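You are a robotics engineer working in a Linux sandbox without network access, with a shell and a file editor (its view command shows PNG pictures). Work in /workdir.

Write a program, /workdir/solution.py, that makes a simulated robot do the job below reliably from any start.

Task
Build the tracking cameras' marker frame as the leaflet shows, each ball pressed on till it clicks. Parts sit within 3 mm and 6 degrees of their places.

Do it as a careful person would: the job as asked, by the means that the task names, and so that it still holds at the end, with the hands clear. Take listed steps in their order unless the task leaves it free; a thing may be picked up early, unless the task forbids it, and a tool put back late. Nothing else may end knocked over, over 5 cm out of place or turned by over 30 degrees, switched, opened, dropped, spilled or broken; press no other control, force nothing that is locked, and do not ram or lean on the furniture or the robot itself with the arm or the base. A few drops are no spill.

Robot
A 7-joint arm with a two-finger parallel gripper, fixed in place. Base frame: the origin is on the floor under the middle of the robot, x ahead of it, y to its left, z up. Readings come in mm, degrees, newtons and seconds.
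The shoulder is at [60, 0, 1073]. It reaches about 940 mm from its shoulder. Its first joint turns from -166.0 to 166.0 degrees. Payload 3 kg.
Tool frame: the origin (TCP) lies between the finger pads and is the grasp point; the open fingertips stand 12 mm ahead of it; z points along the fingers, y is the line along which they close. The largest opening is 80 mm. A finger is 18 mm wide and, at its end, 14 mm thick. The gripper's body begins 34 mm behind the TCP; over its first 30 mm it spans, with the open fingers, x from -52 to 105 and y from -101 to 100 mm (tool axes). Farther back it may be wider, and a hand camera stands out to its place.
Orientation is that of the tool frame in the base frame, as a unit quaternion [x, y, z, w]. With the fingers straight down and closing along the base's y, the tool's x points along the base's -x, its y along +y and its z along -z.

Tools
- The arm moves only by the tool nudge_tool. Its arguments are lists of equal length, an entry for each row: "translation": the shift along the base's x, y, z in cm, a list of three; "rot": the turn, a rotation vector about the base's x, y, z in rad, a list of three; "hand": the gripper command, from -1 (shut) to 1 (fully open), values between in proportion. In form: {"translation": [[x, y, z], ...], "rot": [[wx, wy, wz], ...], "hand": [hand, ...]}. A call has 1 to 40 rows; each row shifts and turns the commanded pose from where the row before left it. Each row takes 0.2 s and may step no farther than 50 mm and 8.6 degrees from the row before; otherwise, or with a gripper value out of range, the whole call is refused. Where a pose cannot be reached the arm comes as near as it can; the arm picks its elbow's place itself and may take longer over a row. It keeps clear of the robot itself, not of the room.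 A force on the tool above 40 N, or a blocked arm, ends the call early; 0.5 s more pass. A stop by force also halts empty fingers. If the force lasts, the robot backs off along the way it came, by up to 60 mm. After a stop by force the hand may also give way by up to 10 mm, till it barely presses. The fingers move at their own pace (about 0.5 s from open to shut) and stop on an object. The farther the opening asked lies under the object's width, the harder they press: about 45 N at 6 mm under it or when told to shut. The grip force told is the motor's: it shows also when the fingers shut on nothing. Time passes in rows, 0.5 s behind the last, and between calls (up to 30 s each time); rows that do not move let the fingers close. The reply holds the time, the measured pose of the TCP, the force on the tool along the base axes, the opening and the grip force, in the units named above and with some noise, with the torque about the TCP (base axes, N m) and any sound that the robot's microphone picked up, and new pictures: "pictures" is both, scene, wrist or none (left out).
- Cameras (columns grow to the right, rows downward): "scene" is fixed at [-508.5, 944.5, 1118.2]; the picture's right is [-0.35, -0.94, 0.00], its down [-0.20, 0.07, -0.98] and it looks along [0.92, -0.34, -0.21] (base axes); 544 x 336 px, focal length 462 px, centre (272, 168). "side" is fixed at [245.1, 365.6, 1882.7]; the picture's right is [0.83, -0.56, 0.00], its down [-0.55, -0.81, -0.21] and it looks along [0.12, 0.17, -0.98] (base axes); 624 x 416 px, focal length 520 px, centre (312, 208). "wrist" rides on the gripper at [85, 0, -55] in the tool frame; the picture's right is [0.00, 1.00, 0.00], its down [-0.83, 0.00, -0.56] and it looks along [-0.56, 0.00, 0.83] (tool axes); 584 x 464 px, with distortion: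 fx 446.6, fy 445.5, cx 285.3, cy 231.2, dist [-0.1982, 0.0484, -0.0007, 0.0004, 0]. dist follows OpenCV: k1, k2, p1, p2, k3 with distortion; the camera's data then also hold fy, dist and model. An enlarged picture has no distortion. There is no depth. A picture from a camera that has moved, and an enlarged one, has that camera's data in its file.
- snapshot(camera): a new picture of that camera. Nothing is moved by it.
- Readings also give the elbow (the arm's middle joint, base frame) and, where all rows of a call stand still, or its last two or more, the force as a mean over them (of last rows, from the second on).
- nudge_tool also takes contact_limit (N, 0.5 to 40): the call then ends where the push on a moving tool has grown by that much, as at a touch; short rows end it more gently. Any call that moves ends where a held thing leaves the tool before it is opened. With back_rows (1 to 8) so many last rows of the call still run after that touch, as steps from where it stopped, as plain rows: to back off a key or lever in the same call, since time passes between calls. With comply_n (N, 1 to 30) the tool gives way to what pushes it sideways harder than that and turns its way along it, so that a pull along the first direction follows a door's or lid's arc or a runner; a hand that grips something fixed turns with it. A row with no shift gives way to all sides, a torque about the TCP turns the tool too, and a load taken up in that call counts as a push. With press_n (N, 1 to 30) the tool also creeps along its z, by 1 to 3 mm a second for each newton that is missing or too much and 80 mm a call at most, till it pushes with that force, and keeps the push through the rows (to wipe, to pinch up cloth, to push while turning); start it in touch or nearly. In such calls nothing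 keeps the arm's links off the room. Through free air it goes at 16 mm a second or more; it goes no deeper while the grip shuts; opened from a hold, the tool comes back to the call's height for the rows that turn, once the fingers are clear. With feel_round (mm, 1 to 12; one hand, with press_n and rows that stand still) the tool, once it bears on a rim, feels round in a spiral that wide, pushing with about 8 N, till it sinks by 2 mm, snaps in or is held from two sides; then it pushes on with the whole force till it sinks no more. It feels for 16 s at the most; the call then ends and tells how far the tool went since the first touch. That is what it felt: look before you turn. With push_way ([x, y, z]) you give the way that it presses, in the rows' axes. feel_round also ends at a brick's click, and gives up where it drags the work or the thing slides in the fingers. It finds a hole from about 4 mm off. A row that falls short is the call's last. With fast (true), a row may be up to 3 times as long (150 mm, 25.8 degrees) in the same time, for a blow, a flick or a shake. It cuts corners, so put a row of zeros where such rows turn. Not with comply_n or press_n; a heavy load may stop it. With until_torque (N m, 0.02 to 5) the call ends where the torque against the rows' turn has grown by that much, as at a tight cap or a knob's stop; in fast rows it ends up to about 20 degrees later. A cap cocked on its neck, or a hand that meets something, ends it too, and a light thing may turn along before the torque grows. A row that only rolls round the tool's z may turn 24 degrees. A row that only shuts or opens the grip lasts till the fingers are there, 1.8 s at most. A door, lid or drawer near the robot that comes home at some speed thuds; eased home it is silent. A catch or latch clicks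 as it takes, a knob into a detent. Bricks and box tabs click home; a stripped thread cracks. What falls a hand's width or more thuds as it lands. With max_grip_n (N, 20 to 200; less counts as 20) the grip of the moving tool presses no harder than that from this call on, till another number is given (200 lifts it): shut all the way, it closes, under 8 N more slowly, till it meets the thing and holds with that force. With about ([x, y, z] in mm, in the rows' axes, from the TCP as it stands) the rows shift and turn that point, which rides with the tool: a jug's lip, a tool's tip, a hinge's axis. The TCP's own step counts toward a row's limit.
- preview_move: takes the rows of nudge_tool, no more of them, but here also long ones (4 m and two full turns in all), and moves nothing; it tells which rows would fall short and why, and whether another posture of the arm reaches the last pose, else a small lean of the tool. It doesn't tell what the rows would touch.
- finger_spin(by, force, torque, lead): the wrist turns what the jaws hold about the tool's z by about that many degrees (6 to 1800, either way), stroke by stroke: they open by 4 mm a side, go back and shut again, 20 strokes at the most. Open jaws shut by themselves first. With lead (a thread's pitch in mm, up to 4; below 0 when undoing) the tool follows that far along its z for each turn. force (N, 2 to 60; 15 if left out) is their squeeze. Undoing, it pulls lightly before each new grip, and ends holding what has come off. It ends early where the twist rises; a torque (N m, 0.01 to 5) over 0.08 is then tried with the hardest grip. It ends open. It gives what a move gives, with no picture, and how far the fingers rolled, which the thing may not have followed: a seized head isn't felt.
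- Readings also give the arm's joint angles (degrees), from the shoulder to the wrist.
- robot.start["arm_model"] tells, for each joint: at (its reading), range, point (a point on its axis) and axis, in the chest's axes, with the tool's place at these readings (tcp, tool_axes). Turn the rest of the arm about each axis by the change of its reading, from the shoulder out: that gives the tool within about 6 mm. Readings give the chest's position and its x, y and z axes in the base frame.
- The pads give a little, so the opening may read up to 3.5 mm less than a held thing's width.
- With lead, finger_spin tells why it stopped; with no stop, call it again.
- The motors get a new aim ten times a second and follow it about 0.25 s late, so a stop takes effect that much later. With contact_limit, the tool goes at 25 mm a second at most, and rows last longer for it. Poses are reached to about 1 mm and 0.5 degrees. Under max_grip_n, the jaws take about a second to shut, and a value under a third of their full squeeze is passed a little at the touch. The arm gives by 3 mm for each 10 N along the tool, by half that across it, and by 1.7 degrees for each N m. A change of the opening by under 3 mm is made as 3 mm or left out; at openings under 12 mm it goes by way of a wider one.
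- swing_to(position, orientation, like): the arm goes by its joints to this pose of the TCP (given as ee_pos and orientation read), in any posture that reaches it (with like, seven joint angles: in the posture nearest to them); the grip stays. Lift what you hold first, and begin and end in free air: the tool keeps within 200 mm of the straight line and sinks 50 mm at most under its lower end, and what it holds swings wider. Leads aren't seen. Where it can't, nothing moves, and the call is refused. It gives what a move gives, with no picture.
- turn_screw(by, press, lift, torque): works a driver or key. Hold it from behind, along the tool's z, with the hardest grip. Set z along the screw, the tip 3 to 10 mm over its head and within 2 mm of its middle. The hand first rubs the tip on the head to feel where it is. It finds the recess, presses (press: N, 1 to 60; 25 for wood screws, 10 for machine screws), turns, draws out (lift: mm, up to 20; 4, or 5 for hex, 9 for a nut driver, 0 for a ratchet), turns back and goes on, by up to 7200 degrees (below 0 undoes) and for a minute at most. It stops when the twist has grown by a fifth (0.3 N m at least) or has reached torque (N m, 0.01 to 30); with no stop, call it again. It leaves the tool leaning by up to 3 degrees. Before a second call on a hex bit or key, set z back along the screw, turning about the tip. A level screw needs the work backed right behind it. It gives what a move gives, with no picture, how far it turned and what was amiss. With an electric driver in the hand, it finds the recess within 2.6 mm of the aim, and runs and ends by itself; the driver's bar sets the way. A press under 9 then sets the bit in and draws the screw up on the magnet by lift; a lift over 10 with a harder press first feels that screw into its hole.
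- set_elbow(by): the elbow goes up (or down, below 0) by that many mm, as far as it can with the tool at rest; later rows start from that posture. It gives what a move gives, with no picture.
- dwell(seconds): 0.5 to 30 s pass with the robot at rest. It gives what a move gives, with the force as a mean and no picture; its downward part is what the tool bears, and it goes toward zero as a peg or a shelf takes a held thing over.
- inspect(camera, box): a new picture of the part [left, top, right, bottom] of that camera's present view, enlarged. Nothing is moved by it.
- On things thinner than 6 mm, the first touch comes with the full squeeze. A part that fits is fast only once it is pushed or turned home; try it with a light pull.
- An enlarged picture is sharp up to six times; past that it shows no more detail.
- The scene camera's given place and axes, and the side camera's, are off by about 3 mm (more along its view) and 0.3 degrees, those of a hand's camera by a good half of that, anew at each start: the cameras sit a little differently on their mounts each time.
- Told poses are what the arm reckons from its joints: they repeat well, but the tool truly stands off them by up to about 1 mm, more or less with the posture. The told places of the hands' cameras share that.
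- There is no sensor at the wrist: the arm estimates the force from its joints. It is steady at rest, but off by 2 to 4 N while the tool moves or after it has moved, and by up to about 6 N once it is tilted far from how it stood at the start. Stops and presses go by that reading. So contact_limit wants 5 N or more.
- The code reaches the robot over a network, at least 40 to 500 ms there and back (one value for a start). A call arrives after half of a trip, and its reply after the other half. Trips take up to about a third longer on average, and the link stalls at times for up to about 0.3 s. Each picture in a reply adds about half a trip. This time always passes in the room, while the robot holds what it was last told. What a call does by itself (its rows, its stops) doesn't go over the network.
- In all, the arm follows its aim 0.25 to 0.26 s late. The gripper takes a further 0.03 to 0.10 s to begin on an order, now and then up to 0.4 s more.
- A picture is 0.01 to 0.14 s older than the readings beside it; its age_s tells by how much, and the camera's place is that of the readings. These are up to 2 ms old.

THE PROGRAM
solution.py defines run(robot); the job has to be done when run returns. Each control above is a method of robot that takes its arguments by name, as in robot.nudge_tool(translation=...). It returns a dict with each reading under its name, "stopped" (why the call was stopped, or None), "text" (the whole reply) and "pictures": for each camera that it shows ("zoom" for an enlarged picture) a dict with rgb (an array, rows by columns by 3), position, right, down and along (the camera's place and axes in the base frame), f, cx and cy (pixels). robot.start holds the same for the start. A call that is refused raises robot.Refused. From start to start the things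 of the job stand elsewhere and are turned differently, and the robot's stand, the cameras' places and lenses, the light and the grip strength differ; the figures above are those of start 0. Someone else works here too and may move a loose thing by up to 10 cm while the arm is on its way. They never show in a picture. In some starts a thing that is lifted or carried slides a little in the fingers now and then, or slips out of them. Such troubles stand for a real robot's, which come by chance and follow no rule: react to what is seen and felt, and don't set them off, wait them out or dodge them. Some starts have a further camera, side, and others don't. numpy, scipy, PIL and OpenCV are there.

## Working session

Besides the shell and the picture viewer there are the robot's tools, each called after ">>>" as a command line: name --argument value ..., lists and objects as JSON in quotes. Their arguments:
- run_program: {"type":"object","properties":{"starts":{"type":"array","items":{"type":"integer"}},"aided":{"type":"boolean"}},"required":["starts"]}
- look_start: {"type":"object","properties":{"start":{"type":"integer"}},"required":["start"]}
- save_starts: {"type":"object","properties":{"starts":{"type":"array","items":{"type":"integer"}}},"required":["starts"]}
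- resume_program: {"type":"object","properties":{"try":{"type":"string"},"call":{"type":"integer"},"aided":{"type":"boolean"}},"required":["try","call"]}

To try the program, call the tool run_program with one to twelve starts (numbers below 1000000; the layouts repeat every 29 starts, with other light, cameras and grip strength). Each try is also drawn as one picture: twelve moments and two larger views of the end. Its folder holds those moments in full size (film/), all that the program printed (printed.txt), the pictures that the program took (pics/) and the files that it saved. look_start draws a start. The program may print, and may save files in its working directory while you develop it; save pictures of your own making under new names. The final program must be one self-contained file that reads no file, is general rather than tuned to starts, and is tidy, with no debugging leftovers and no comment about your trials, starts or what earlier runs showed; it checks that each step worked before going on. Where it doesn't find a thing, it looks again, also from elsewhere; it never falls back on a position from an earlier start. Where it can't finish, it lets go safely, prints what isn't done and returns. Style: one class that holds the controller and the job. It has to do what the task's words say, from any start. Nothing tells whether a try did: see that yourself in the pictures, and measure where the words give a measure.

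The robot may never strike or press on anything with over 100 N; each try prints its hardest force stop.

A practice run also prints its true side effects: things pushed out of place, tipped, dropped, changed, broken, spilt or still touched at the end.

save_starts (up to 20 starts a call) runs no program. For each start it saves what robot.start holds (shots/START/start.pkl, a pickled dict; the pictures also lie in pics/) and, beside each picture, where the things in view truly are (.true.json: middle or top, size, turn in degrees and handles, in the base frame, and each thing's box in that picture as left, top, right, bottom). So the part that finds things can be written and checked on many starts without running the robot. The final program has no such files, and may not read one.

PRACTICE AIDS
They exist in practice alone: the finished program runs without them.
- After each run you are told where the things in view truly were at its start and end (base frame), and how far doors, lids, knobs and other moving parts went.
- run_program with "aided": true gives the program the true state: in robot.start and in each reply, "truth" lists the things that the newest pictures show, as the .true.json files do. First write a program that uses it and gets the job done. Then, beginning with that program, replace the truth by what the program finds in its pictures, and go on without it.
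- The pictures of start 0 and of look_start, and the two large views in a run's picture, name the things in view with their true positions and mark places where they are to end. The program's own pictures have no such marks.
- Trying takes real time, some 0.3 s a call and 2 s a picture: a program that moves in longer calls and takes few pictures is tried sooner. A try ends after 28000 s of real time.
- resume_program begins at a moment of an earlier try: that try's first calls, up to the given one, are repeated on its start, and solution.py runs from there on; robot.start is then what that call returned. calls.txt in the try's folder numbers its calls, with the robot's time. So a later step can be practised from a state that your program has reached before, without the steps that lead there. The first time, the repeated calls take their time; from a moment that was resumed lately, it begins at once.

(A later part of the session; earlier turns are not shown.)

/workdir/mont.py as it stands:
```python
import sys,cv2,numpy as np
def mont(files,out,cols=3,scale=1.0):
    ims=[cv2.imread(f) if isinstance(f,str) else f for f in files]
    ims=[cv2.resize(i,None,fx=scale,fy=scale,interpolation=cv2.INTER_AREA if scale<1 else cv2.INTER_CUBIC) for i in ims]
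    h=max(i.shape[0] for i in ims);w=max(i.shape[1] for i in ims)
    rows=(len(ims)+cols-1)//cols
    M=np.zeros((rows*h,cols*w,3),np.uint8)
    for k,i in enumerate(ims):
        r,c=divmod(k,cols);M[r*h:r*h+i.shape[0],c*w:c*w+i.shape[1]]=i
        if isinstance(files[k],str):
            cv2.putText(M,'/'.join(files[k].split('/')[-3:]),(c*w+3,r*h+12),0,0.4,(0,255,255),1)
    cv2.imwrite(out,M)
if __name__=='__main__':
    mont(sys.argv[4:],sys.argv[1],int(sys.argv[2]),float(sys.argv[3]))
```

>>> run_program --starts '[1]' --aided true

```text
start 1: the program crashed; ended at 4 s after 9 calls; force stops 0; side effects: none; picture: runs/007_start1/film.png
truly, at the start (base frame, mm): corner block middle [473.0, 378.0, 784.0], turned 56.0 degrees; red arm middle [279.0, 519.0, 784.0], turned 147.0 degrees; green arm middle [485.0, 516.0, 784.0], turned -48.0 degrees; green post middle [689.0, 343.0, 823.0], turned -10.0 degrees; blue post middle [743.0, 334.0, 838.0], turned -10.0 degrees; red post middle [633.0, 116.0, 805.0], turned 73.0 degrees; marker ball middle [787.0, 265.0, 811.0], turned -10.0 degrees; marker ball middle [733.0, 275.0, 811.0], turned -10.0 degrees; marker ball middle [679.0, 284.0, 811.0], turned -10.0 degrees; marker holder middle [738.0, 304.0, 788.0], turned -10.0 degrees
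truly, at the end (base frame, mm): corner block middle [473.0, 378.0, 784.0], turned 56.0 degrees; red arm middle [279.0, 519.0, 784.0], turned 147.0 degrees; green arm middle [485.0, 516.0, 784.0], turned -48.0 degrees; green post middle [689.0, 343.0, 823.0], turned -10.0 degrees; blue post middle [743.0, 334.0, 838.0], turned -10.0 degrees; red post middle [633.0, 116.0, 805.0], turned 73.0 degrees; marker ball middle [787.0, 265.0, 811.0], turned -10.0 degrees; marker ball middle [733.0, 275.0, 811.0], turned -10.0 degrees; marker ball middle [679.0, 284.0, 811.0], turned -10.0 degrees; charging plug middle [594.0, 577.0, 778.0], turned 141.0 degrees; marker holder middle [738.0, 304.0, 788.0], turned -10.0 degrees; black charging lead middle [828.0, 604.0, 777.0]; leaflet middle [434.0, 824.0, 907.0], turned -60.0 degrees
   TRUE corner block [473.0, 378.0, 784.0] 56.0 0 [774.0, 794.0]
swing t 2.7 err [ 0.03  0.31 -0.3 ] [-0.01  0.06  0.08] pos [502.3, 405.1, 960.9] F [1.4, 1.0, 1.0] w 80.1 0.0 q [42 38  1 77  0 99  0] {}
     model [42.47 38.06  0.   77.15  0.   98.79  0.  ] 67.82409754005812 0.0
   TRUE corner block [473.0, 378.0, 784.0] 56.0 0 [774.0, 794.0]
   TRUE green arm [485.0, 516.0, 784.0] -48.0 0 [774.0, 794.0]
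Traceback (most recent call last):
  File "solution.py", line 73, in run
    x.over(c+UP*10,260,bearing(c)+180);c,y=x.tr(name,cam=None);x.zoom(c+UP*10,L*0.48)
    ~~~~~~^^^^^^^^^^^^^^^^^^^^^^^^^^^^
  File "solution.py", line 64, in over
    s.swing(cam-R@np.array([85,0,-55]),R);s.snap()
    ~~~~~~~^^^^^^^^^^^^^^^^^^^^^^^^^^^^^^
  File "solution.py", line 47, in swing
    s.last=s.r.swing_to(position=list(p),orientation=list(Rot.from_matrix(R).as_quat()),like=list(q))
           ~~~~~~~~~~~~^^^^^^^^^^^^^^^^^^^^^^^^^^^^^^^^^^^^^^^^^^^^^^^^^^^^^^^^^^^^^^^^^^^^^^^^^^^^^^
Refused: it found no way there; nothing moved
```

```bash
cd /workdir; cut -c1-330 runs/007_start1/printed.txt | sed -e "s/the commanded pose now.*//"
```

```text
   TRUE corner block [473.0, 378.0, 784.0] 56.0 0 [774.0, 794.0]
swing t 2.7 err [ 0.03  0.31 -0.3 ] [-0.01  0.06  0.08] pos [502.3, 405.1, 960.9] F [1.4, 1.0, 1.0] w 80.1 0.0 q [42 38  1 77  0 99  0] {}
     model [42.47 38.06  0.   77.15  0.   98.79  0.  ] 67.82409754005812 0.0
   TRUE corner block [473.0, 378.0, 784.0] 56.0 0 [774.0, 794.0]
   TRUE green arm [485.0, 516.0, 784.0] -48.0 0 [774.0, 794.0]
Traceback (most recent call last):
  File "solution.py", line 73, in run
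    x.over(c+UP*10,260,bearing(c)+180);c,y=x.tr(name,cam=None);x.zoom(c+UP*10,L*0.48)
    ~~~~~~^^^^^^^^^^^^^^^^^^^^^^^^^^^^
  File "solution.py", line 64, in over
    s.swing(cam-R@np.array([85,0,-55]),R);s.snap()
    ~~~~~~~^^^^^^^^^^^^^^^^^^^^^^^^^^^^^^
  File "solution.py", line 47, in swing
    s.last=s.r.swing_to(position=list(p),orientation=list(Rot.from_matrix(R).as_quat()),like=list(q))
           ~~~~~~~~~~~~^^^^^^^^^^^^^^^^^^^^^^^^^^^^^^^^^^^^^^^^^^^^^^^^^^^^^^^^^^^^^^^^^^^^^^^^^^^^^^
Refused: it found no way there; nothing moved
```

```bash
cd /workdir; sed -i 's/x.over(c+UP\*10,260,bearing(c)+180);c,y=x.tr(name/x.over(c+UP*10,260,bearing(c)+355);c,y=x.tr(name/' dev/e4.py; cat dev/lib1.py dev/e4.py > solution.py
```

```text
(no output)
```

>>> run_program --starts '[1]' --aided true

```text
start 1: the program ran to its end; ended at 148 s after 107 calls; force stops 1, the hardest at 40 N; side effects: none; picture: runs/008_start1/film.png
truly, at the start (base frame, mm): corner block middle [473.0, 378.0, 784.0], turned 56.0 degrees; red arm middle [279.0, 519.0, 784.0], turned 147.0 degrees; green arm middle [485.0, 516.0, 784.0], turned -48.0 degrees; green post middle [689.0, 343.0, 823.0], turned -10.0 degrees; blue post middle [743.0, 334.0, 838.0], turned -10.0 degrees; red post middle [633.0, 116.0, 805.0], turned 73.0 degrees; marker ball middle [787.0, 265.0, 811.0], turned -10.0 degrees; marker ball middle [733.0, 275.0, 811.0], turned -10.0 degrees; marker ball middle [679.0, 284.0, 811.0], turned -10.0 degrees; marker holder middle [738.0, 304.0, 788.0], turned -10.0 degrees
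truly, at the end (base frame, mm): corner block middle [471.0, 377.0, 784.0], turned 59.0 degrees; red arm middle [541.0, 461.0, 795.0], turned 46.0 degrees; green arm middle [486.0, 518.0, 784.0], turned -48.0 degrees; green post middle [689.0, 343.0, 823.0], turned -10.0 degrees; blue post middle [471.0, 377.0, 836.0], turned 0.0 degrees; red post middle [633.0, 116.0, 805.0], turned 73.0 degrees; marker ball middle [471.0, 378.0, 905.0], turned -11.0 degrees; marker ball middle [733.0, 275.0, 811.0], turned -10.0 degrees; marker ball middle [679.0, 284.0, 811.0], turned -10.0 degrees; charging plug middle [594.0, 577.0, 778.0], turned 141.0 degrees; marker holder middle [738.0, 304.0, 788.0], turned -10.0 degrees
 so far': '1, the hardest at 40 N', 'stopped in row 6': "the force on the tool changed by as much as was asked; the commanded pose now lies on the row's line, as far along as the tool got"}
[{'name': 'blue post', 'centre': [471.0, 377.0, 837.0], 'size': [17.0, 17.0, 117.0], 'yaw': -1.0, 'tilt': 0, 'foot_top_z': [778.0, 895.0]}, {'name': 'marker ball', 'centre': [472.0, 377.0, 906.0], 'size': [25.0, 25.0, 30.0], 'yaw': -10.0, 'tilt': 0, 'foot_top_z': [890.0, 921.0]}, {'name': 'marker ball', 'centre': [733.0, 275.0, 811.0], 'size': [25.0, 25.0, 30.0], 'yaw': -10.0, 'tilt': 0, 'foot_top_z': [796.0, 826.0]}, {'name': 'marker ball', 'centre': [679.0, 284.0, 811.0], 'size': [25.0, 25.0, 30.0], 'yaw': -10.0, 'tilt': 0, 'foot_top_z': [796.0, 826.0]}]
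feel t 144.4 err [-1.7  2.1 -0.2] [ 0.21 -0.25 -0.92] pos [469.6, 379.0, 908.9] F [0.9, -1.2, 8.5] w 22.9 34.2 q [ 36  15   7 126  -3  40  56] {'the tool went since the first touch': [-2.1, 1.6, 0.0], 'stops so far': '1, the hardest at 40 N'}
[{'name': 'blue post', 'centre': [471.0, 378.0, 837.0], 'size': [17.0, 17.0, 117.0], 'yaw': 0.0, 'tilt': 1, 'foot_top_z': [778.0, 895.0]}, {'name': 'marker ball', 'centre': [470.0, 379.0, 905.0], 'size': [25.0, 25.0, 30.0], 'yaw': -11.0, 'tilt': 0, 'foot_top_z': [890.0, 921.0]}, {'name': 'marker ball', 'centre': [733.0, 275.0, 811.0], 'size': [25.0, 25.0, 30.0], 'yaw': -10.0, 'tilt': 0, 'foot_top_z': [796.0, 826.0]}, {'name': 'marker ball', 'centre': [679.0, 284.0, 811.0], 'size': [25.0, 25.0, 30.0], 'yaw': -10.0, 'tilt': 0, 'foot_top_z': [796.0, 826.0]}]
go t 147.1 err [ 0.2 -0.2  0.2] [0. 0. 0.] pos [469.8, 378.8, 909.1] F [1.0, 0.2, 1.6] w 48.1 0.1 q [ 35  15   7 126  -3  40  56] {'stops so far': '1, the hardest at 40 N'}
go t 147.9 err [-1.3 -0.1 -4.3] [-0.   -0.    0.92] pos [468.3, 378.9, 944.6] F [0.9, -0.5, 1.0] w 48.1 0.1 q [ 35  11   8 125  -2  44  54] {'stops so far': '1, the hardest at 40 N'}
[{'name': 'blue post', 'centre': [471.0, 377.0, 836.0], 'size': [17.0, 17.0, 117.0], 'yaw': 0.0, 'tilt': 0, 'foot_top_z': [778.0, 895.0]}, {'name': 'marker ball', 'centre': [471.0, 378.0, 905.0], 'size': [25.0, 25.0, 30.0], 'yaw': -11.0, 'tilt': 0, 'foot_top_z': [890.0, 921.0]}, {'name': 'marker ball', 'centre': [733.0, 275.0, 811.0], 'size': [25.0, 25.0, 30.0], 'yaw': -10.0, 'tilt': 0, 'foot_top_z': [796.0, 826.0]}, {'name': 'marker ball', 'centre': [679.0, 284.0, 811.0], 'size': [25.0, 25.0, 30.0], 'yaw': -10.0, 'tilt': 0, 'foot_top_z': [796.0, 826.0]}]
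real 123.92990207672119
```

```bash
cd /workdir; cut -c1-400 runs/008_start1/printed.txt | sed -e "s/the commanded pose now.*//" | grep -v model | tail -n +7
```

```text
   TRUE red arm [279.0, 519.0, 784.0] 147.0 0 [774.0, 794.0]
swing t 14.7 err [-0.15  0.07  0.6 ] [0.01 0.19 0.12] pos [260.3, 484.0, 961.8] F [0.8, -2.2, 0.8] w 80.1 0.0 q [ 70  10   5 122 152 -16  37] {}
   TRUE red arm [279.0, 519.0, 784.0] 147.0 0 [774.0, 794.0]
   TRUE green arm [485.0, 516.0, 784.0] -48.0 0 [774.0, 794.0]
go t 17.0 err [0.35 0.07 0.5 ] [-0.02  0.17  0.22] pos [260.8, 484.0, 961.7] F [0.8, -1.5, 0.3] w 0.0 17.3 q [ 69  10   5 122 152 -16  37] {}
swing t 21.5 err [0.4 0.2 0. ] [ 0.05 -0.1   0.04] pos [485.4, 516.2, 874.0] F [1.2, -0.4, -0.2] w 0.0 16.4 q [ 49  34   1 100  -1  46   1] {}
   TRUE green arm [485.0, 516.0, 784.0] -48.0 0 [774.0, 794.0]
go t 22.7 err [0.5 0.1 0.1] [ 0.05 -0.1   0.04] pos [485.5, 516.1, 812.1] F [1.3, -0.4, 0.6] w 0.0 17.0 q [49 41  1 99 -1 40  1] {}
touch t 24.1 err [ 0.6 -0.1  9.2] [ 0.05 -0.1  -0.11] pos [485.6, 515.9, 806.2] F [1.2, -0.5, 1.0] w 0.0 17.1 q [49 42  1 99 -1 40  1] {'stopped in row 4': "the force on the tool changed by as much as was asked; 
press t 25.0 err [0.1 0.1 1. ] [0. 0. 0.] pos [485.7, 516.0, 806.2] F [1.5, -0.2, 2.6] w 0.0 17.3 q [49 42  1 99 -1 40  1] {}
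drag t 26.3 err [-15.79 -13.67   0.8 ] [-0.05  0.1   0.  ] pos [492.1, 522.3, 806.0] F [0.6, 0.0, 1.2] w 0.0 0.1 q [49 43  1 96 -1 41  1] {'stops so far': '1, the hardest at 40 N', 'stopped in row 4': 'the force on the tool passed its limit at 40 N (the readings are from after the stop); the commanded pose is now the measured one'}
go t 27.3 err [0.  0.2 0.2] [0. 0. 0.] pos [492.1, 522.5, 886.2] F [0.6, 0.1, -0.4] w 0.0 0.1 q [49 35  2 97 -1 48  1] {'stops so far': '1, the hardest at 40 N'}
   TRUE green arm [487.0, 518.0, 784.0] -48.0 0 [774.0, 794.0]
   TRUE red arm [279.0, 519.0, 784.0] 147.0 0 [774.0, 794.0]
go t 29.0 err [0.  0.1 0.3] [0. 0. 0.] pos [492.1, 522.4, 886.3] F [0.7, -0.6, -0.3] w 48.1 0.1 q [49 35  2 97 -1 48  1] {'stops so far': '1, the hardest at 40 N'}
swing t 31.8 err [ 0.02 -0.13 -0.1 ] [-0.11  0.03  0.23] pos [306.7, 500.9, 873.9] F [1.4, 0.0, 1.5] w 48.1 0.0 q [ 61  19   3 126  -2  36 -82] {'stops so far': '1, the hardest at 40 N'}
   TRUE red arm [279.0, 519.0, 784.0] 147.0 0 [774.0, 794.0]
go t 32.8 err [0.22 0.27 0.8 ] [-0.11  0.03  0.12] pos [306.9, 501.3, 844.8] F [0.9, -0.8, 1.3] w 48.1 0.0 q [ 61  22   3 125  -2  32 -82] {'stops so far': '1, the hardest at 40 N'}
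down t 36.3 err [0.42 0.07 0.7 ] [-0.22  0.07  0.12] pos [307.1, 501.1, 789.7] F [1.1, 1.0, 0.3] w 48.1 0.0 q [ 61  30   3 124  -3  26 -81] {'stops so far': '1, the hardest at 40 N'}
shut t 37.9 err [ 0.22 -0.13  0.6 ] [-0.33  0.1   0.12] pos [306.9, 500.9, 789.6] F [0.1, -0.9, 1.6] w 25.7 34.7 q [ 61  30   3 124  -3  26 -81] {'stops so far': '1, the hardest at 40 N'}
   TRUE red arm [279.0, 519.0, 784.0] 147.0 0 [774.0, 794.0]
go t 39.1 err [-0.08 -0.53  0.1 ] [-0.25 -0.04  0.12] pos [306.6, 500.5, 859.1] F [-0.5, 1.3, -1.7] w 25.7 34.2 q [ 61  21   2 126  -2  34 -82] {'stops so far': '1, the hardest at 40 N'}
   TRUE red arm [279.0, 519.0, 854.0] 147.0 0 [844.0, 864.0]
   TRUE corner block [473.0, 378.0, 784.0] 56.0 0 [774.0, 794.0]
swing t 42.1 err [ 0.32 -0.65 -0.3 ] [-0.1  -0.05  0.31] pos [514.7, 438.7, 858.7] F [0.5, 0.5, -1.4] w 25.7 34.3 q [ 43  30   1 109  -1  41 -12] {'stops so far': '1, the hardest at 40 N'}
   TRUE red arm [533.0, 467.0, 853.0] 56.0 0 [843.0, 864.0]
go t 43.5 err [0.39 0.04 0.3 ] [-0.1  -0.05 -0.21] pos [514.6, 439.1, 814.3] F [1.7, -0.6, -0.9] w 25.7 34.1 q [ 43  36   1 108  -1  36 -11] {'stops so far': '1, the hardest at 40 N'}
   TRUE red arm [533.0, 467.0, 808.0] 56.0 0 [798.0, 819.0]
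insert t 45.2 err [ 0.29  0.54 25.5 ] [ 0.26 -0.25 -0.05] pos [514.5, 439.6, 809.5] F [1.4, -0.7, 0.6] w 25.7 34.0 q [ 43  36   1 108  -1  35 -11] {'stops so far': '1, the hardest at 40 N', 'stopped in row 5': "the force on the tool changed by as much as was asked; 
   TRUE red arm [533.0, 467.0, 804.0] 56.0 1 [793.0, 815.0]
   TRUE corner block [473.0, 378.0, 784.0] 56.0 0 [774.0, 794.0]
feel t 62.6 err [-2.1  2.2 -0.2] [0.2  0.11 0.36] pos [512.4, 441.8, 809.3] F [1.4, -1.7, 4.9] w 25.7 34.1 q [ 42  36   2 108  -2  35 -11] {'the tool went since the first touch': [-2.1, 2.0, 0.1], 'stops so far': '1, the hardest at 40 N'}
   TRUE red arm [531.0, 469.0, 804.0] 56.0 0 [794.0, 814.0]
   TRUE corner block [471.0, 377.0, 784.0] 59.0 0 [774.0, 794.0]
go t 64.9 err [0.  0.1 0.2] [-0.1  -0.05 -0.  ] pos [512.4, 441.9, 809.5] F [0.2, 0.4, -0.8] w 47.8 0.0 q [ 42  36   2 108  -2  35 -11] {'stops so far': '1, the hardest at 40 N'}
go t 66.3 err [-0.9 -0.5 -2.8] [-0.51 -0.01 -0.51] pos [511.5, 441.3, 956.5] F [1.5, 0.6, 0.1] w 47.8 0.0 q [ 42  21   3 107  -2  52 -10] {'stops so far': '1, the hardest at 40 N'}
   TRUE red arm [541.0, 461.0, 795.0] 46.0 60 [774.0, 816.0]
   TRUE corner block [471.0, 377.0, 784.0] 59.0 0 [774.0, 794.0]
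   TRUE blue post [743.0, 334.0, 838.0] -10.0 0 [780.0, 897.0]
swing t 68.9 err [ 0.3 -0.2 -0.1] [-0.09  0.24 -0.33] pos [743.3, 333.8, 987.9] F [0.7, -0.3, 0.4] w 47.8 0.2 q [26 45  0 63  0 72 36] {'stops so far': '1, the hardest at 40 N'}
   TRUE blue post [743.0, 334.0, 838.0] -10.0 0 [780.0, 897.0]
go t 70.1 err [0.6 0.3 0.4] [-0.1   0.12 -0.1 ] pos [743.6, 334.3, 913.4] F [0.1, 0.3, 1.0] w 47.8 0.1 q [26 49  0 67  0 64 36] {'stops so far': '1, the hardest at 40 N'}
down t 73.0 err [0.1 0.3 0. ] [-0.22  0.13 -0.1 ] pos [743.1, 334.3, 875.0] F [1.3, 0.8, 0.6] w 47.8 0.1 q [26 52  0 68  0 60 36] {'stops so far': '1, the hardest at 40 N'}
shut t 74.6 err [0.2 0.3 0.1] [-0.1   0.12 -0.1 ] pos [743.2, 334.3, 875.1] F [1.4, 0.9, 0.6] w 16.4 34.0 q [26 52  0 68  0 60 36] {'stops so far': '1, the hardest at 40 N'}
   TRUE blue post [743.0, 334.0, 839.0] -10.0 0 [780.0, 897.0]
pull t 76.7 err [ 0.1 -0.1  0. ] [-0.22  0.13 -0.1 ] pos [743.1, 333.9, 905.0] F [0.5, -0.1, 0.5] w 16.4 34.1 q [26 50  0 68  0 63 36] {'stops so far': '1, the hardest at 40 N'}
go t 78.0 err [-0.1 -0.1  0. ] [-0.22  0.13 -0.1 ] pos [742.9, 333.9, 995.0] F [-0.2, 0.3, -0.2] w 16.4 34.0 q [26 45  0 62  0 73 36] {'stops so far': '1, the hardest at 40 N'}
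   TRUE blue post [743.0, 334.0, 958.0] -10.0 0 [900.0, 1017.0]
   TRUE corner block [471.0, 377.0, 784.0] 59.0 0 [774.0, 794.0]
go t 81.1 err [-1.  -0.2 -0.2] [-0.11  0.01 -0.1 ] pos [470.0, 376.8, 994.8] F [1.3, -0.1, 0.5] w 16.4 34.0 q [ 37   7   6 122  -1  52  53] {'stops so far': '1, the hardest at 40 N'}
go t 82.4 err [-0.2  0.  -0.8] [-0.1   0.12 -0.21] pos [470.8, 377.0, 899.2] F [0.6, 1.2, 0.0] w 16.4 33.5 q [ 37  16   5 125  -2  39  54] {'stops so far': '1, the hardest at 40 N'}
   TRUE blue post [471.0, 377.0, 863.0] -10.0 0 [804.0, 921.0]
go t 83.4 err [-0.2 -0.2  0. ] [-0.22  0.13 -0.1 ] pos [470.8, 376.8, 900.0] F [0.4, 0.8, 0.2] w 16.4 33.7 q [ 37  16   5 125  -2  39  54] {'stops so far': '1, the hardest at 40 N'}
insert t 85.9 err [ 0.4  0.2 32.8] [-0.22  0.13 -0.1 ] pos [471.4, 377.2, 872.8] F [0.8, -0.8, 2.5] w 16.4 33.7 q [ 37  19   5 126  -3  36  55] {'stops so far': '1, the hardest at 40 N', 'stopped in row 9': "the force on the tool changed by as much as was asked; 
   TRUE blue post [471.0, 377.0, 837.0] -10.0 0 [778.0, 895.0]
feel t 103.4 err [-2.1  1.  -1.2] [-0.37 -0.31 -0.81] pos [469.3, 378.2, 871.6] F [1.0, -4.2, 9.5] w 16.4 33.8 q [ 38  19   5 126  -4  36  56] {'the tool went since the first touch': [-2.1, 1.2, -1.4], 'stops so far': '1, the hardest at 40 N'}
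   TRUE blue post [470.0, 378.0, 837.0] -1.0 1 [778.0, 895.0]
go t 105.7 err [0.  0.  0.1] [0. 0. 0.] pos [469.3, 378.2, 871.7] F [0.7, -0.3, 1.3] w 48.4 0.1 q [ 38  19   5 126  -4  36  56] {'stops so far': '1, the hardest at 40 N'}
go t 106.9 err [-2.5  0.1 -5. ] [0.61 0.41 1.04] pos [466.8, 378.3, 966.6] F [0.8, -0.5, -0.3] w 48.4 0.0 q [ 36   9   6 124  -1  48  54] {'stops so far': '1, the hardest at 40 N'}
   TRUE blue post [471.0, 377.0, 836.0] -1.0 0 [778.0, 895.0]
   TRUE marker ball [787.0, 265.0, 811.0] -10.0 0 [796.0, 826.0]
swing t 110.0 err [ 0.2 -0.4 -0.4] [-0.1   0.12  0.02] pos [787.2, 264.6, 980.6] F [1.0, 0.0, 1.5] w 48.4 0.2 q [20 50  0 56  0 74 30] {'stops so far': '1, the hardest at 40 N'}
go t 111.7 err [ 0.  -0.1  0.7] [0.   0.   0.02] pos [787.0, 264.9, 851.7] F [-0.7, 1.1, 0.7] w 48.4 0.0 q [20 57  0 62  0 61 30] {'stops so far': '1, the hardest at 40 N'}
down t 114.6 err [-0.4 -0.1 -0.3] [-0.1   0.12  0.02] pos [786.6, 264.9, 814.7] F [0.8, -0.9, 1.2] w 48.4 0.2 q [20 61  0 61  0 58 30] {'stops so far': '1, the hardest at 40 N'}
shut t 116.2 err [-0.4 -0.1 -0.2] [-0.11  0.01  0.02] pos [786.6, 264.9, 814.8] F [0.9, -0.8, 1.2] w 22.9 34.0 q [20 61  0 61  0 58 30] {'stops so far': '1, the hardest at 40 N'}
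pull t 117.9 err [0.  0.1 0.2] [-0.11  0.01  0.02] pos [787.0, 265.1, 835.2] F [-0.1, 0.3, 0.1] w 22.9 34.8 q [20 59  0 62  0 60 30] {'stops so far': '1, the hardest at 40 N'}
go t 118.7 err [ 0.   0.  -0.6] [-0.1   0.12  0.02] pos [787.0, 265.0, 844.4] F [1.0, -0.4, 0.6] w 22.9 34.1 q [20 58  0 62  0 60 30] {'stops so far': '1, the hardest at 40 N'}
go t 120.4 err [-0.1  0.1 -0.7] [-0.22  0.13  0.02] pos [786.9, 265.1, 964.3] F [0.8, 0.3, 0.0] w 22.9 33.7 q [20 50  0 58  0 72 30] {'stops so far': '1, the hardest at 40 N'}
   TRUE blue post [471.0, 377.0, 836.0] -1.0 0 [778.0, 895.0]
go t 123.7 err [-0.1 -1.1  0.2] [-0.11  0.01  0.02] pos [470.9, 375.9, 965.2] F [1.4, 1.5, -1.3] w 22.9 34.2 q [ 35   9   7 124  -2  48  54] {'stops so far': '1, the hardest at 40 N'}
go t 124.7 err [ 0.7 -0.3  0.4] [-0.11  0.01 -0.1 ] pos [471.7, 376.7, 923.4] F [0.9, -1.3, 0.0] w 22.9 34.4 q [ 35  13   7 125  -2  42  54] {'stops so far': '1, the hardest at 40 N'}
[{'name': 'marker ball', 'centre': [472.0, 376.0, 920.0], 'size': [25.0, 25.0, 30.0], 'yaw': -10.0, 'tilt': 0, 'foot_top_z': [905.0, 935.0]}, {'name': 'marker ball', 'centre': [733.0, 275.0, 811.0], 'size': [25.0, 25.0, 30.0], 'yaw': -10.0, 'tilt': 0, 'foot_top_z': [796.0, 826.0]}, {'name': 'marker ball', 'centre': [679.0, 284.0, 811.0], 'size': [25.0, 25.0, 30.0], 'yaw': -10.0, 'tilt': 0, 'foot_t
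insert t 127.0 err [ 0.3 -0.1 16.1] [-0.11  0.01  0.02] pos [471.3, 376.9, 909.1] F [0.3, 0.7, 2.9] w 22.9 34.4 q [ 36  15   7 125  -3  40  54] {'stops so far': '1, the hardest at 40 N', 'stopped in row 6': "the force on the tool changed by as much as was asked; 
[{'name': 'blue post', 'centre': [471.0, 377.0, 837.0], 'size': [17.0, 17.0, 117.0], 'yaw': -1.0, 'tilt': 0, 'foot_top_z': [778.0, 895.0]}, {'name': 'marker ball', 'centre': [472.0, 377.0, 906.0], 'size': [25.0, 25.0, 30.0], 'yaw': -10.0, 'tilt': 0, 'foot_top_z': [890.0, 921.0]}, {'name': 'marker ball', 'centre': [733.0, 275.0, 811.0], 'size': [25.0, 25.0, 30.0], 'yaw': -10.0, 'tilt': 0, 'foot_top
feel t 144.4 err [-1.7  2.1 -0.2] [ 0.21 -0.25 -0.92] pos [469.6, 379.0, 908.9] F [0.9, -1.2, 8.5] w 22.9 34.2 q [ 36  15   7 126  -3  40  56] {'the tool went since the first touch': [-2.1, 1.6, 0.0], 'stops so far': '1, the hardest at 40 N'}
[{'name': 'blue post', 'centre': [471.0, 378.0, 837.0], 'size': [17.0, 17.0, 117.0], 'yaw': 0.0, 'tilt': 1, 'foot_top_z': [778.0, 895.0]}, {'name': 'marker ball', 'centre': [470.0, 379.0, 905.0], 'size': [25.0, 25.0, 30.0], 'yaw': -11.0, 'tilt': 0, 'foot_top_z': [890.0, 921.0]}, {'name': 'marker ball', 'centre': [733.0, 275.0, 811.0], 'size': [25.0, 25.0, 30.0], 'yaw': -10.0, 'tilt': 0, 'foot_top_
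go t 147.1 err [ 0.2 -0.2  0.2] [0. 0. 0.] pos [469.8, 378.8, 909.1] F [1.0, 0.2, 1.6] w 48.1 0.1 q [ 35  15   7 126  -3  40  56] {'stops so far': '1, the hardest at 40 N'}
go t 147.9 err [-1.3 -0.1 -4.3] [-0.   -0.    0.92] pos [468.3, 378.9, 944.6] F [0.9, -0.5, 1.0] w 48.1 0.1 q [ 35  11   8 125  -2  44  54] {'stops so far': '1, the hardest at 40 N'}
[{'name': 'blue post', 'centre': [471.0, 377.0, 836.0], 'size': [17.0, 17.0, 117.0], 'yaw': 0.0, 'tilt': 0, 'foot_top_z': [778.0, 895.0]}, {'name': 'marker ball', 'centre': [471.0, 378.0, 905.0], 'size': [25.0, 25.0, 30.0], 'yaw': -11.0, 'tilt': 0, 'foot_top_z': [890.0, 921.0]}, {'name': 'marker ball', 'centre': [733.0, 275.0, 811.0], 'size': [25.0, 25.0, 30.0], 'yaw': -10.0, 'tilt': 0, 'foot_top_
real 123.92990207672119
```

```bash
cd /workdir; ls runs/008_start1/pics | grep png | tr '\n' ' '; python3 mont.py tmp/a.png 4 0.8 $(ls runs/008_start1/pics/*zoom.png)
```

```text
000_scene.png 000_side.png 000_wrist.png 001_side.png 003_wrist.png 004_zoom.png 005_zoom.png 006_zoom.png 007_zoom.png 008_side.png 011_wrist.png 012_zoom.png 013_zoom.png 014_zoom.png 015_side.png 018_wrist.png 019_zoom.png 020_zoom.png 021_zoom.png 022_side.png 026_side.png 033_side.png 034_side.png 037_wrist.png 043_wrist.png 045_wrist.png 046_side.png 048_wrist.png 051_wrist.png 053_wrist.png 056_wrist.png 059_wrist.png 060_side.png 063_wrist.png 065_wrist.png 069_wrist.png 072_wrist.png 073_zoom.png 074_zoom.png 075_zoom.png 076_side.png 080_wrist.png 083_wrist.png 086_wrist.png 089_wrist.png 090_side.png 093_wrist.png 095_wrist.png 096_zoom.png 100_wrist.png 103_wrist.png 104_zoom.png 106_wrist.png 107_zoom.png 108_zoom.png 109_side.png 113_wrist.png 114_zoom.png 116_wrist.png 119_wrist.png 122_wrist.png 123_zoom.png 
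```

View /workdir/tmp/a.png

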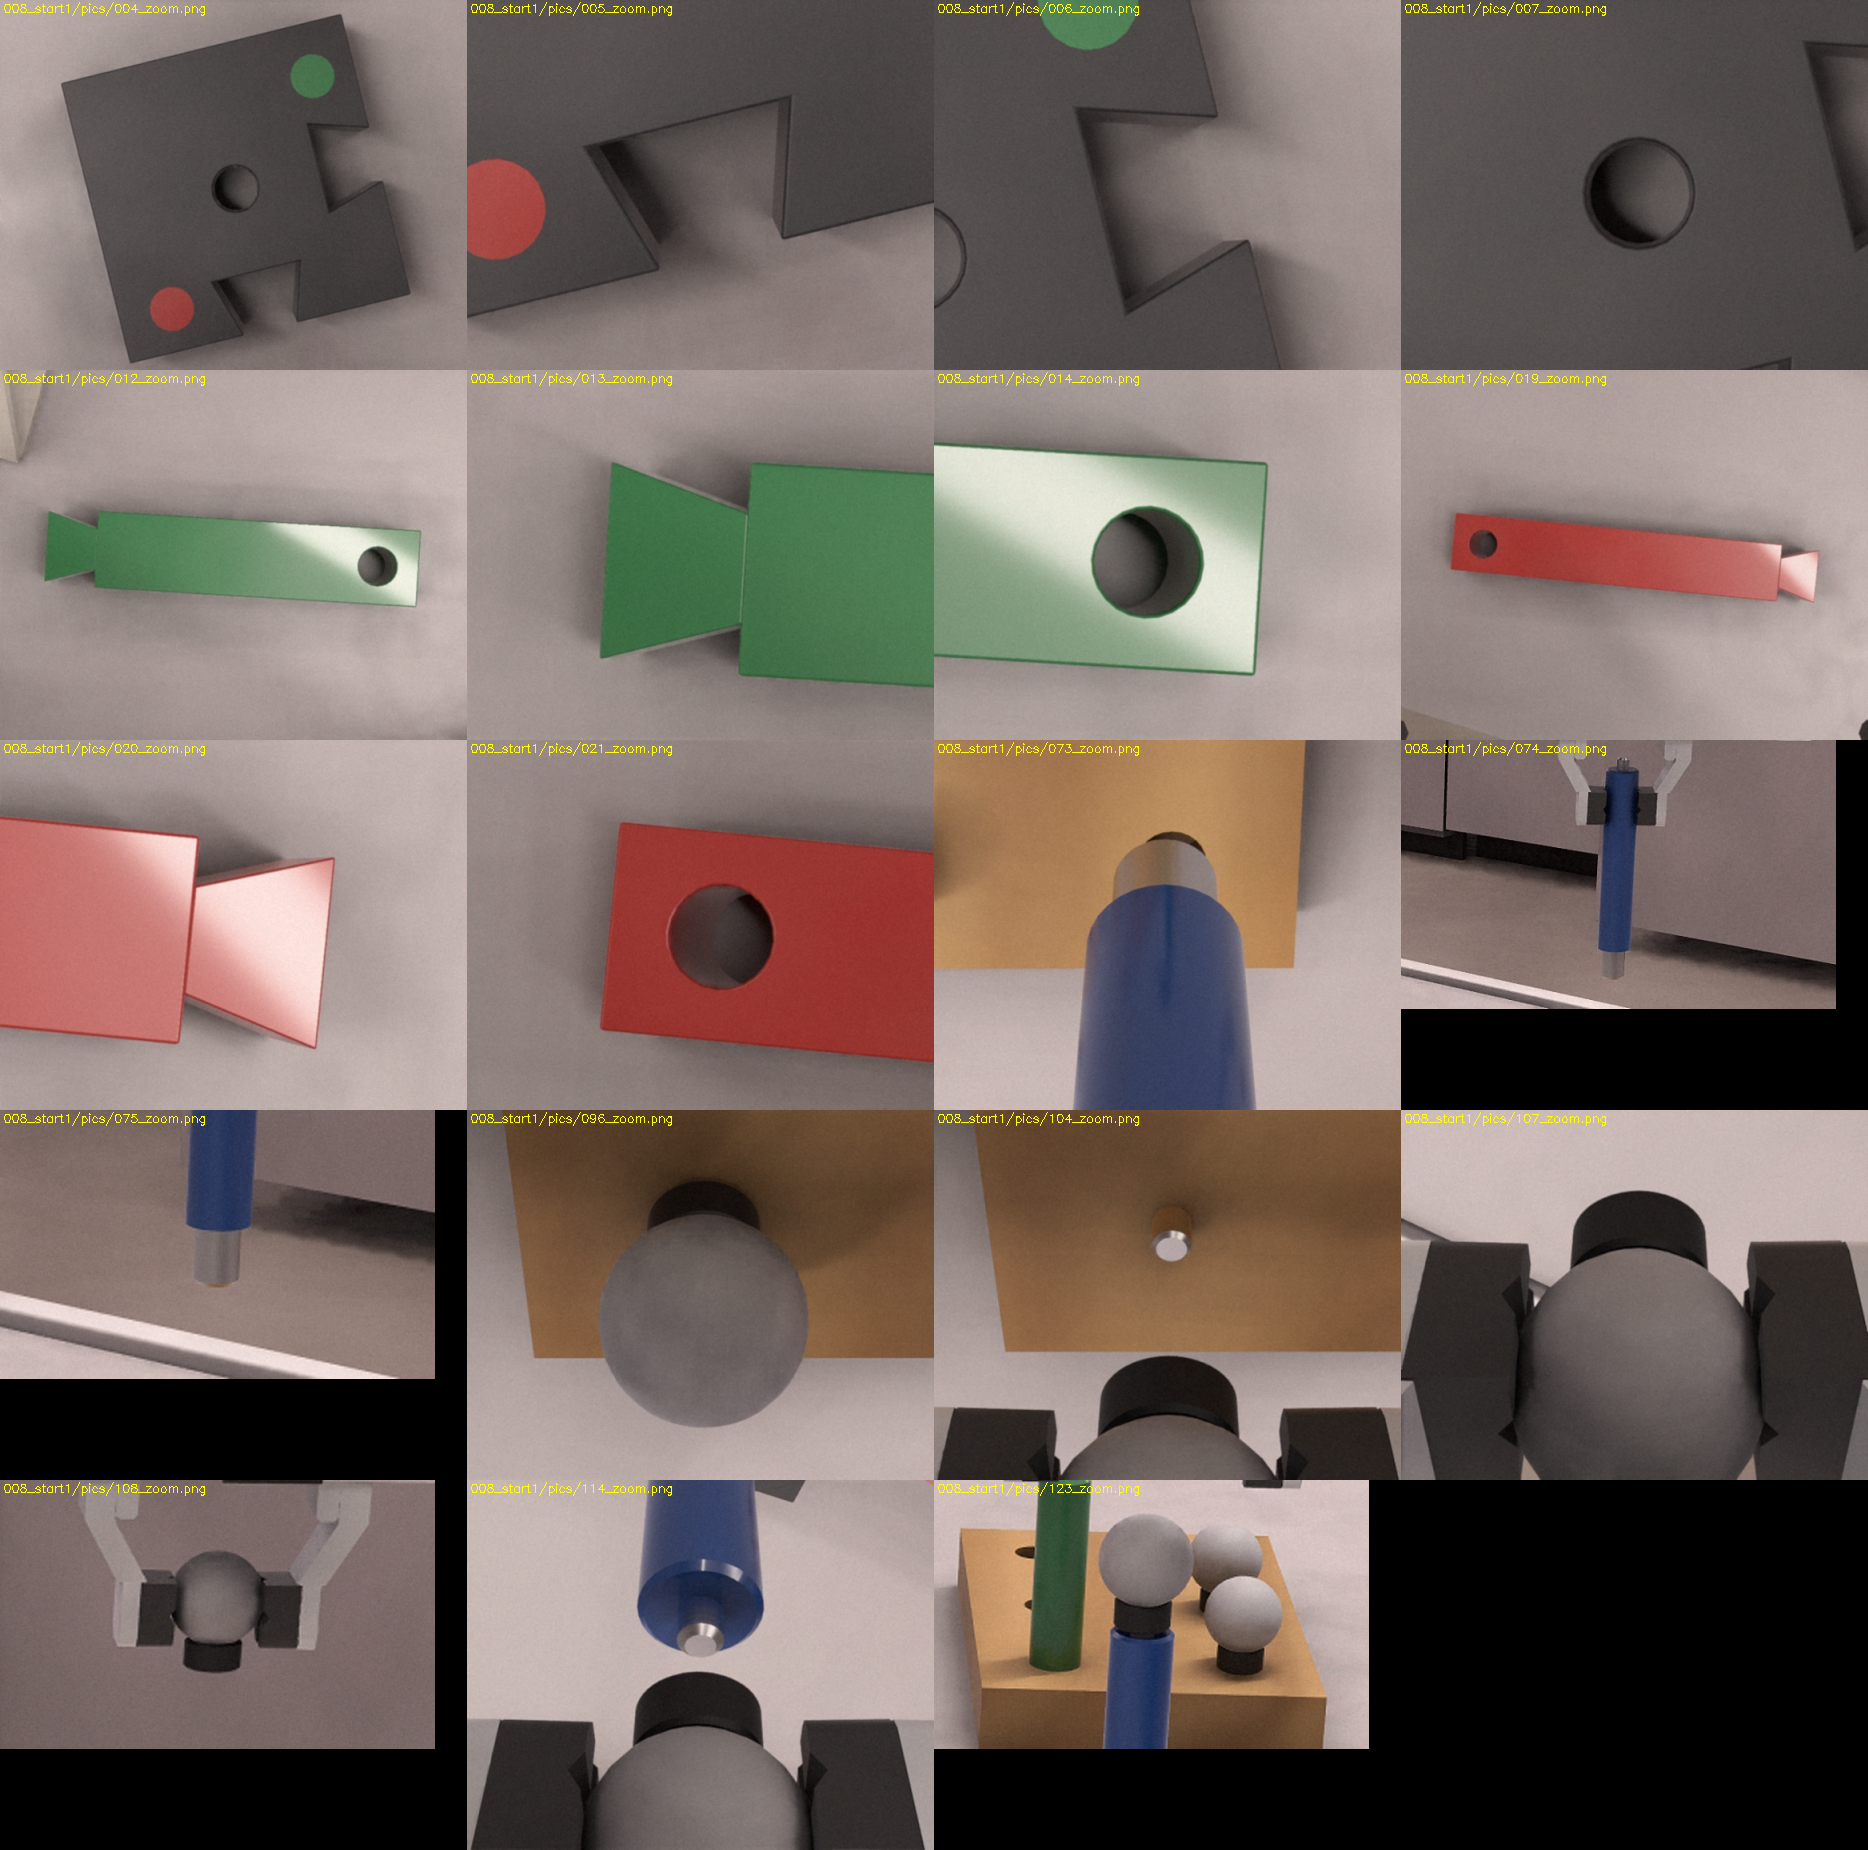

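```bash
cd /workdir; cat > dev/io.py <<'E'
import json,cv2,numpy as np
def load(path):
    path=path.replace('.png','')
    p=json.load(open(path+'.json'));p['rgb']=cv2.imread(path+'.png')[...,::-1].copy()
    for k in('position','right','down','along'):p[k]=np.array(p[k])
    return p
def proj(p,P):
    d=P-p['position'];z=d@p['along'];x=d@p['right']/z;y=d@p['down']/z
    if 'dist' in p:
        k1,k2,p1,p2,k3=p['dist'];r2=x*x+y*y;k=1+k1*r2+k2*r2*r2
        x,y=x*k+2*p1*x*y+p2*(r2+2*x*x),y*k+p1*(r2+2*y*y)+2*p2*x*y
    return np.stack([x*p['f']+p['cx'],y*p.get('fy',p['f'])+p['cy']],-1)
def rect(p,o,ex,ey,w,h,k):
    X,Y=np.meshgrid((np.arange(int(w*k))+.5)/k-w/2,h/2-(np.arange(int(h*k))+.5)/k)
    uv=proj(p,np.array(o)+X[...,None]*ex+Y[...,None]*ey).astype('f4')
    return cv2.remap(p['rgb'][...,::-1],uv[...,0],uv[...,1],cv2.INTER_CUBIC)
E
mv dev/io.py dev/pio.py
cat > dev/m1.py <<'E'
import sys;sys.path.insert(0,'dev')
from pio import *
from scipy.ndimage import map_coordinates
from scipy.optimize import least_squares
R='runs/008_start1/pics/'
def d(y):return np.array([np.cos(np.radians(y)),np.sin(np.radians(y)),0])
def prof(p,c,yaw,a,b,z,w=1.6):
    ex,ey=d(yaw),d(yaw+90);a=np.array(a,float);b=np.array(b,float);t=(b-a)/np.linalg.norm(b-a);n=np.array([t[1],-t[0]])
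    s=np.arange(-w,w+.001,0.1);q=a+(b-a)*np.linspace(.15,.85,40)[:,None,None]+s[None,:,None]*n
    uv=proj(p,np.array([c[0],c[1],z])+q[...,:1]*ex+q[...,1:]*ey)
    g=p['rgb'].astype(float)
    return s,np.stack([map_coordinates(g[...,i],[uv[...,1],uv[...,0]],order=1).mean(0) for i in range(3)],-1)
def blob(p,ch,z):
    g=p['rgb'].astype(float);m=g[...,ch]-g[...,1-ch];m=cv2.GaussianBlur(m,(0,0),1);w=np.clip((m/np.percentile(m,99.7)-.3)/.4,0,1)
    ys,xs=np.mgrid[:m.shape[0],:m.shape[1]];u,v=(w*xs).sum()/w.sum(),(w*ys).sum()/w.sum()
    r=p['along']+(u-p['cx'])/p['f']*p['right']+(v-p['cy'])/p['f']*p['down'];t=(z-p['position'][2])/r[2]
    return p['position']+t*r,2*np.sqrt(w.sum()/np.pi)*t/p['f']
def edge(p,c,yaw,a,b,z):
    s,P=prof(p,c,yaw,a,b,z);g=np.linalg.norm(np.gradient(P,axis=0),axis=1);i=np.argmax(g[2:-2])+2;sl=slice(i-2,i+3);return (s[sl]*g[sl]).sum()/g[sl].sum()
p=load(R+'004_zoom');print({k:v for k,v in p.items() if k!='rgb'})
sq=[(-40,-40),(40,-40),(40,-10),(40,10),(40,40),(10,40),(-10,40),(-40,40),(-40,-40)]
E=[((-40,-40),(0,-40)),((0,-40),(40,-40)),((40,-40),(40,-10)),((40,10),(40,40)),((40,40),(10,40)),((-10,40),(-40,40)),((-40,40),(-40,0)),((-40,0),(-40,-40))]
x=np.array([473,378,56,794.])
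for it in range(6):
    f=lambda x:np.array([edge(p,x[:2],x[2],a,b,x[3]) for a,b in E]);r=f(x)
    J=np.array([(f(x+e)-f(x-e))/2/e.sum() for e in np.diag([.3,.3,.3,1])]).T;x=x-np.linalg.lstsq(J,r)[0]
print(x,r.round(2));c,yaw,z=x[:2],x[2],x[3]
for ch in(0,1):
    q,D=blob(p,ch,z+.4);q=q-[*c,0];print('dot',q@d(yaw),q@d(yaw+90),D)
np.set_printoptions(linewidth=220,precision=2,suppress=True)
for n,a,b in(('005',(24,-12),(24,12)),('005',(40,-8),(24,-12.5)),('005',(24,12.5),(40,8)),('005',(40,10),(40,22)),('006',(12,24),(-12,24)),('006',(8,40),(12.5,24)),('006',(-12.5,24),(-8,40)),('006',(22,40),(10,40))):
    s,P=prof(load(R+n+'_zoom'),c,yaw,a,b,z);print(n,a,b,P[:,1].round().astype(int))
def grid(im,w,h,k):
    for i in range(-int(w/2),int(w/2)+1):
        if i%2==0:
            for j in range(-int(h/2),int(h/2)+1):
                if j%2==0: cv2.circle(im,(int((i+w/2)*k),int((h/2-j)*k)),1+(i%10==0 and j%10==0),(0,255,255),-1)
    return im
ims=[grid(rect(load(R+'005_zoom'),np.array([*c,z])+30*d(yaw),d(yaw),d(yaw+90),32,32,25),32,32,25)]
ims.append(grid(rect(load(R+'007_zoom'),np.array([*c,z]),d(yaw),d(yaw+90),32,32,25),32,32,25))
E=[((-47,-13),(0,-13)),((0,-13),(63,-13)),((63,-13),(63,13)),((63,13),(0,13)),((0,13),(-47,13)),((-63,12),(-63,-12))]
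p=load(R+'012_zoom');x=np.array([485,516,-48,z])
for it in range(6):
    f=lambda x:np.array([edge(p,x[:2],x[2],a,b,x[3]) for a,b in E]);r=f(x)
    J=np.array([(f(x+e)-f(x-e))/2/e.sum() for e in np.diag([.3,.3,.3,1])]).T;x=x-np.linalg.lstsq(J,r)[0]
print(x,r);c,yaw,z=x[:2],x[2],x[3]
ims.append(grid(rect(load(R+'013_zoom'),np.array([*c,z])-53*d(yaw),d(yaw),d(yaw+90),32,32,25),32,32,25))
ims.append(grid(rect(load(R+'014_zoom'),np.array([*c,z])+53*d(yaw),d(yaw),d(yaw+90),32,32,25),32,32,25))
cv2.imwrite('tmp/a.png',np.vstack([np.hstack(ims[:2]),np.hstack(ims[2:])]))
E
python3 dev/m1.py
```

```text
{'position': array([ 472.7,  378.6, 1055.2]), 'right': array([-0.6733,  0.7394, -0.0033]), 'down': array([0.7393, 0.6733, 0.0019]), 'along': array([ 0.0036, -0.0011, -1.    ]), 'f': 1180.4, 'cx': 292.8, 'cy': 235.4, 'age_s': 0.024}
[473.45471915 378.52513001  56.232477   794.0452985 ] [-0.    0.01 -0.01 -0.01  0.02 -0.   -0.01  0.  ]
dot 28.015027729983174 -25.04912644464235 12.20266567875652
dot -25.04180175492614 28.04047344250068 11.989973550849184
005 (24, -12) (24, 12) [74 73 73 73 73 73 74 73 68 57 46 43 50 60 63 63 64 64 64 65 66 67 68 69 69 70 70 71 71 71 71 71 71]
005 (40, -8) (24, -12.5) [66 67 67 66 66 66 67 67 66 66 67 67 68 67 65 61 55 48 43 43 47 51 52 52 52 52 52 52 53 52 52 51 47]
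005 (24, 12.5) (40, 8) [68 67 67 67 67 67 68 68 68 68 67 68 70 73 72 66 57 50 52 59 65 68 68 68 68 68 68 69 69 70 74 80 86]
005 (40, 10) (40, 22) [ 64  65  65  64  64  65  64  64  65  64  65  65  62  56  47  43  57  83  98 101 101 101 102 102 103 104 105 106 107 108 109 109 110]
006 (12, 24) (-12, 24) [72 72 72 72 71 72 72 69 64 59 54 51 51 46 41 41 41 41 41 42 43 43 44 45 46 47 49 50 52 53 54 55 56]
006 (8, 40) (12.5, 24) [72 72 73 72 72 72 72 71 71 71 72 72 72 72 69 63 55 47 46 50 59 66 68 68 67 66 66 67 66 67 68 71 75]
006 (-12.5, 24) (-8, 40) [72 72 73 73 73 72 72 72 72 72 72 72 71 70 67 62 54 47 45 49 57 63 65 64 64 64 64 63 63 64 65 67 72]
006 (22, 40) (10, 40) [72 72 72 72 71 71 71 71 71 72 73 72 69 66 61 62 71 76 75 74 75 75 75 76 77 78 79 80 80 82 83 84 85]
[484.08 515.91 -48.15 793.34] [ 0.09 -0.11  0.   -0.11  0.09  0.  ]
```

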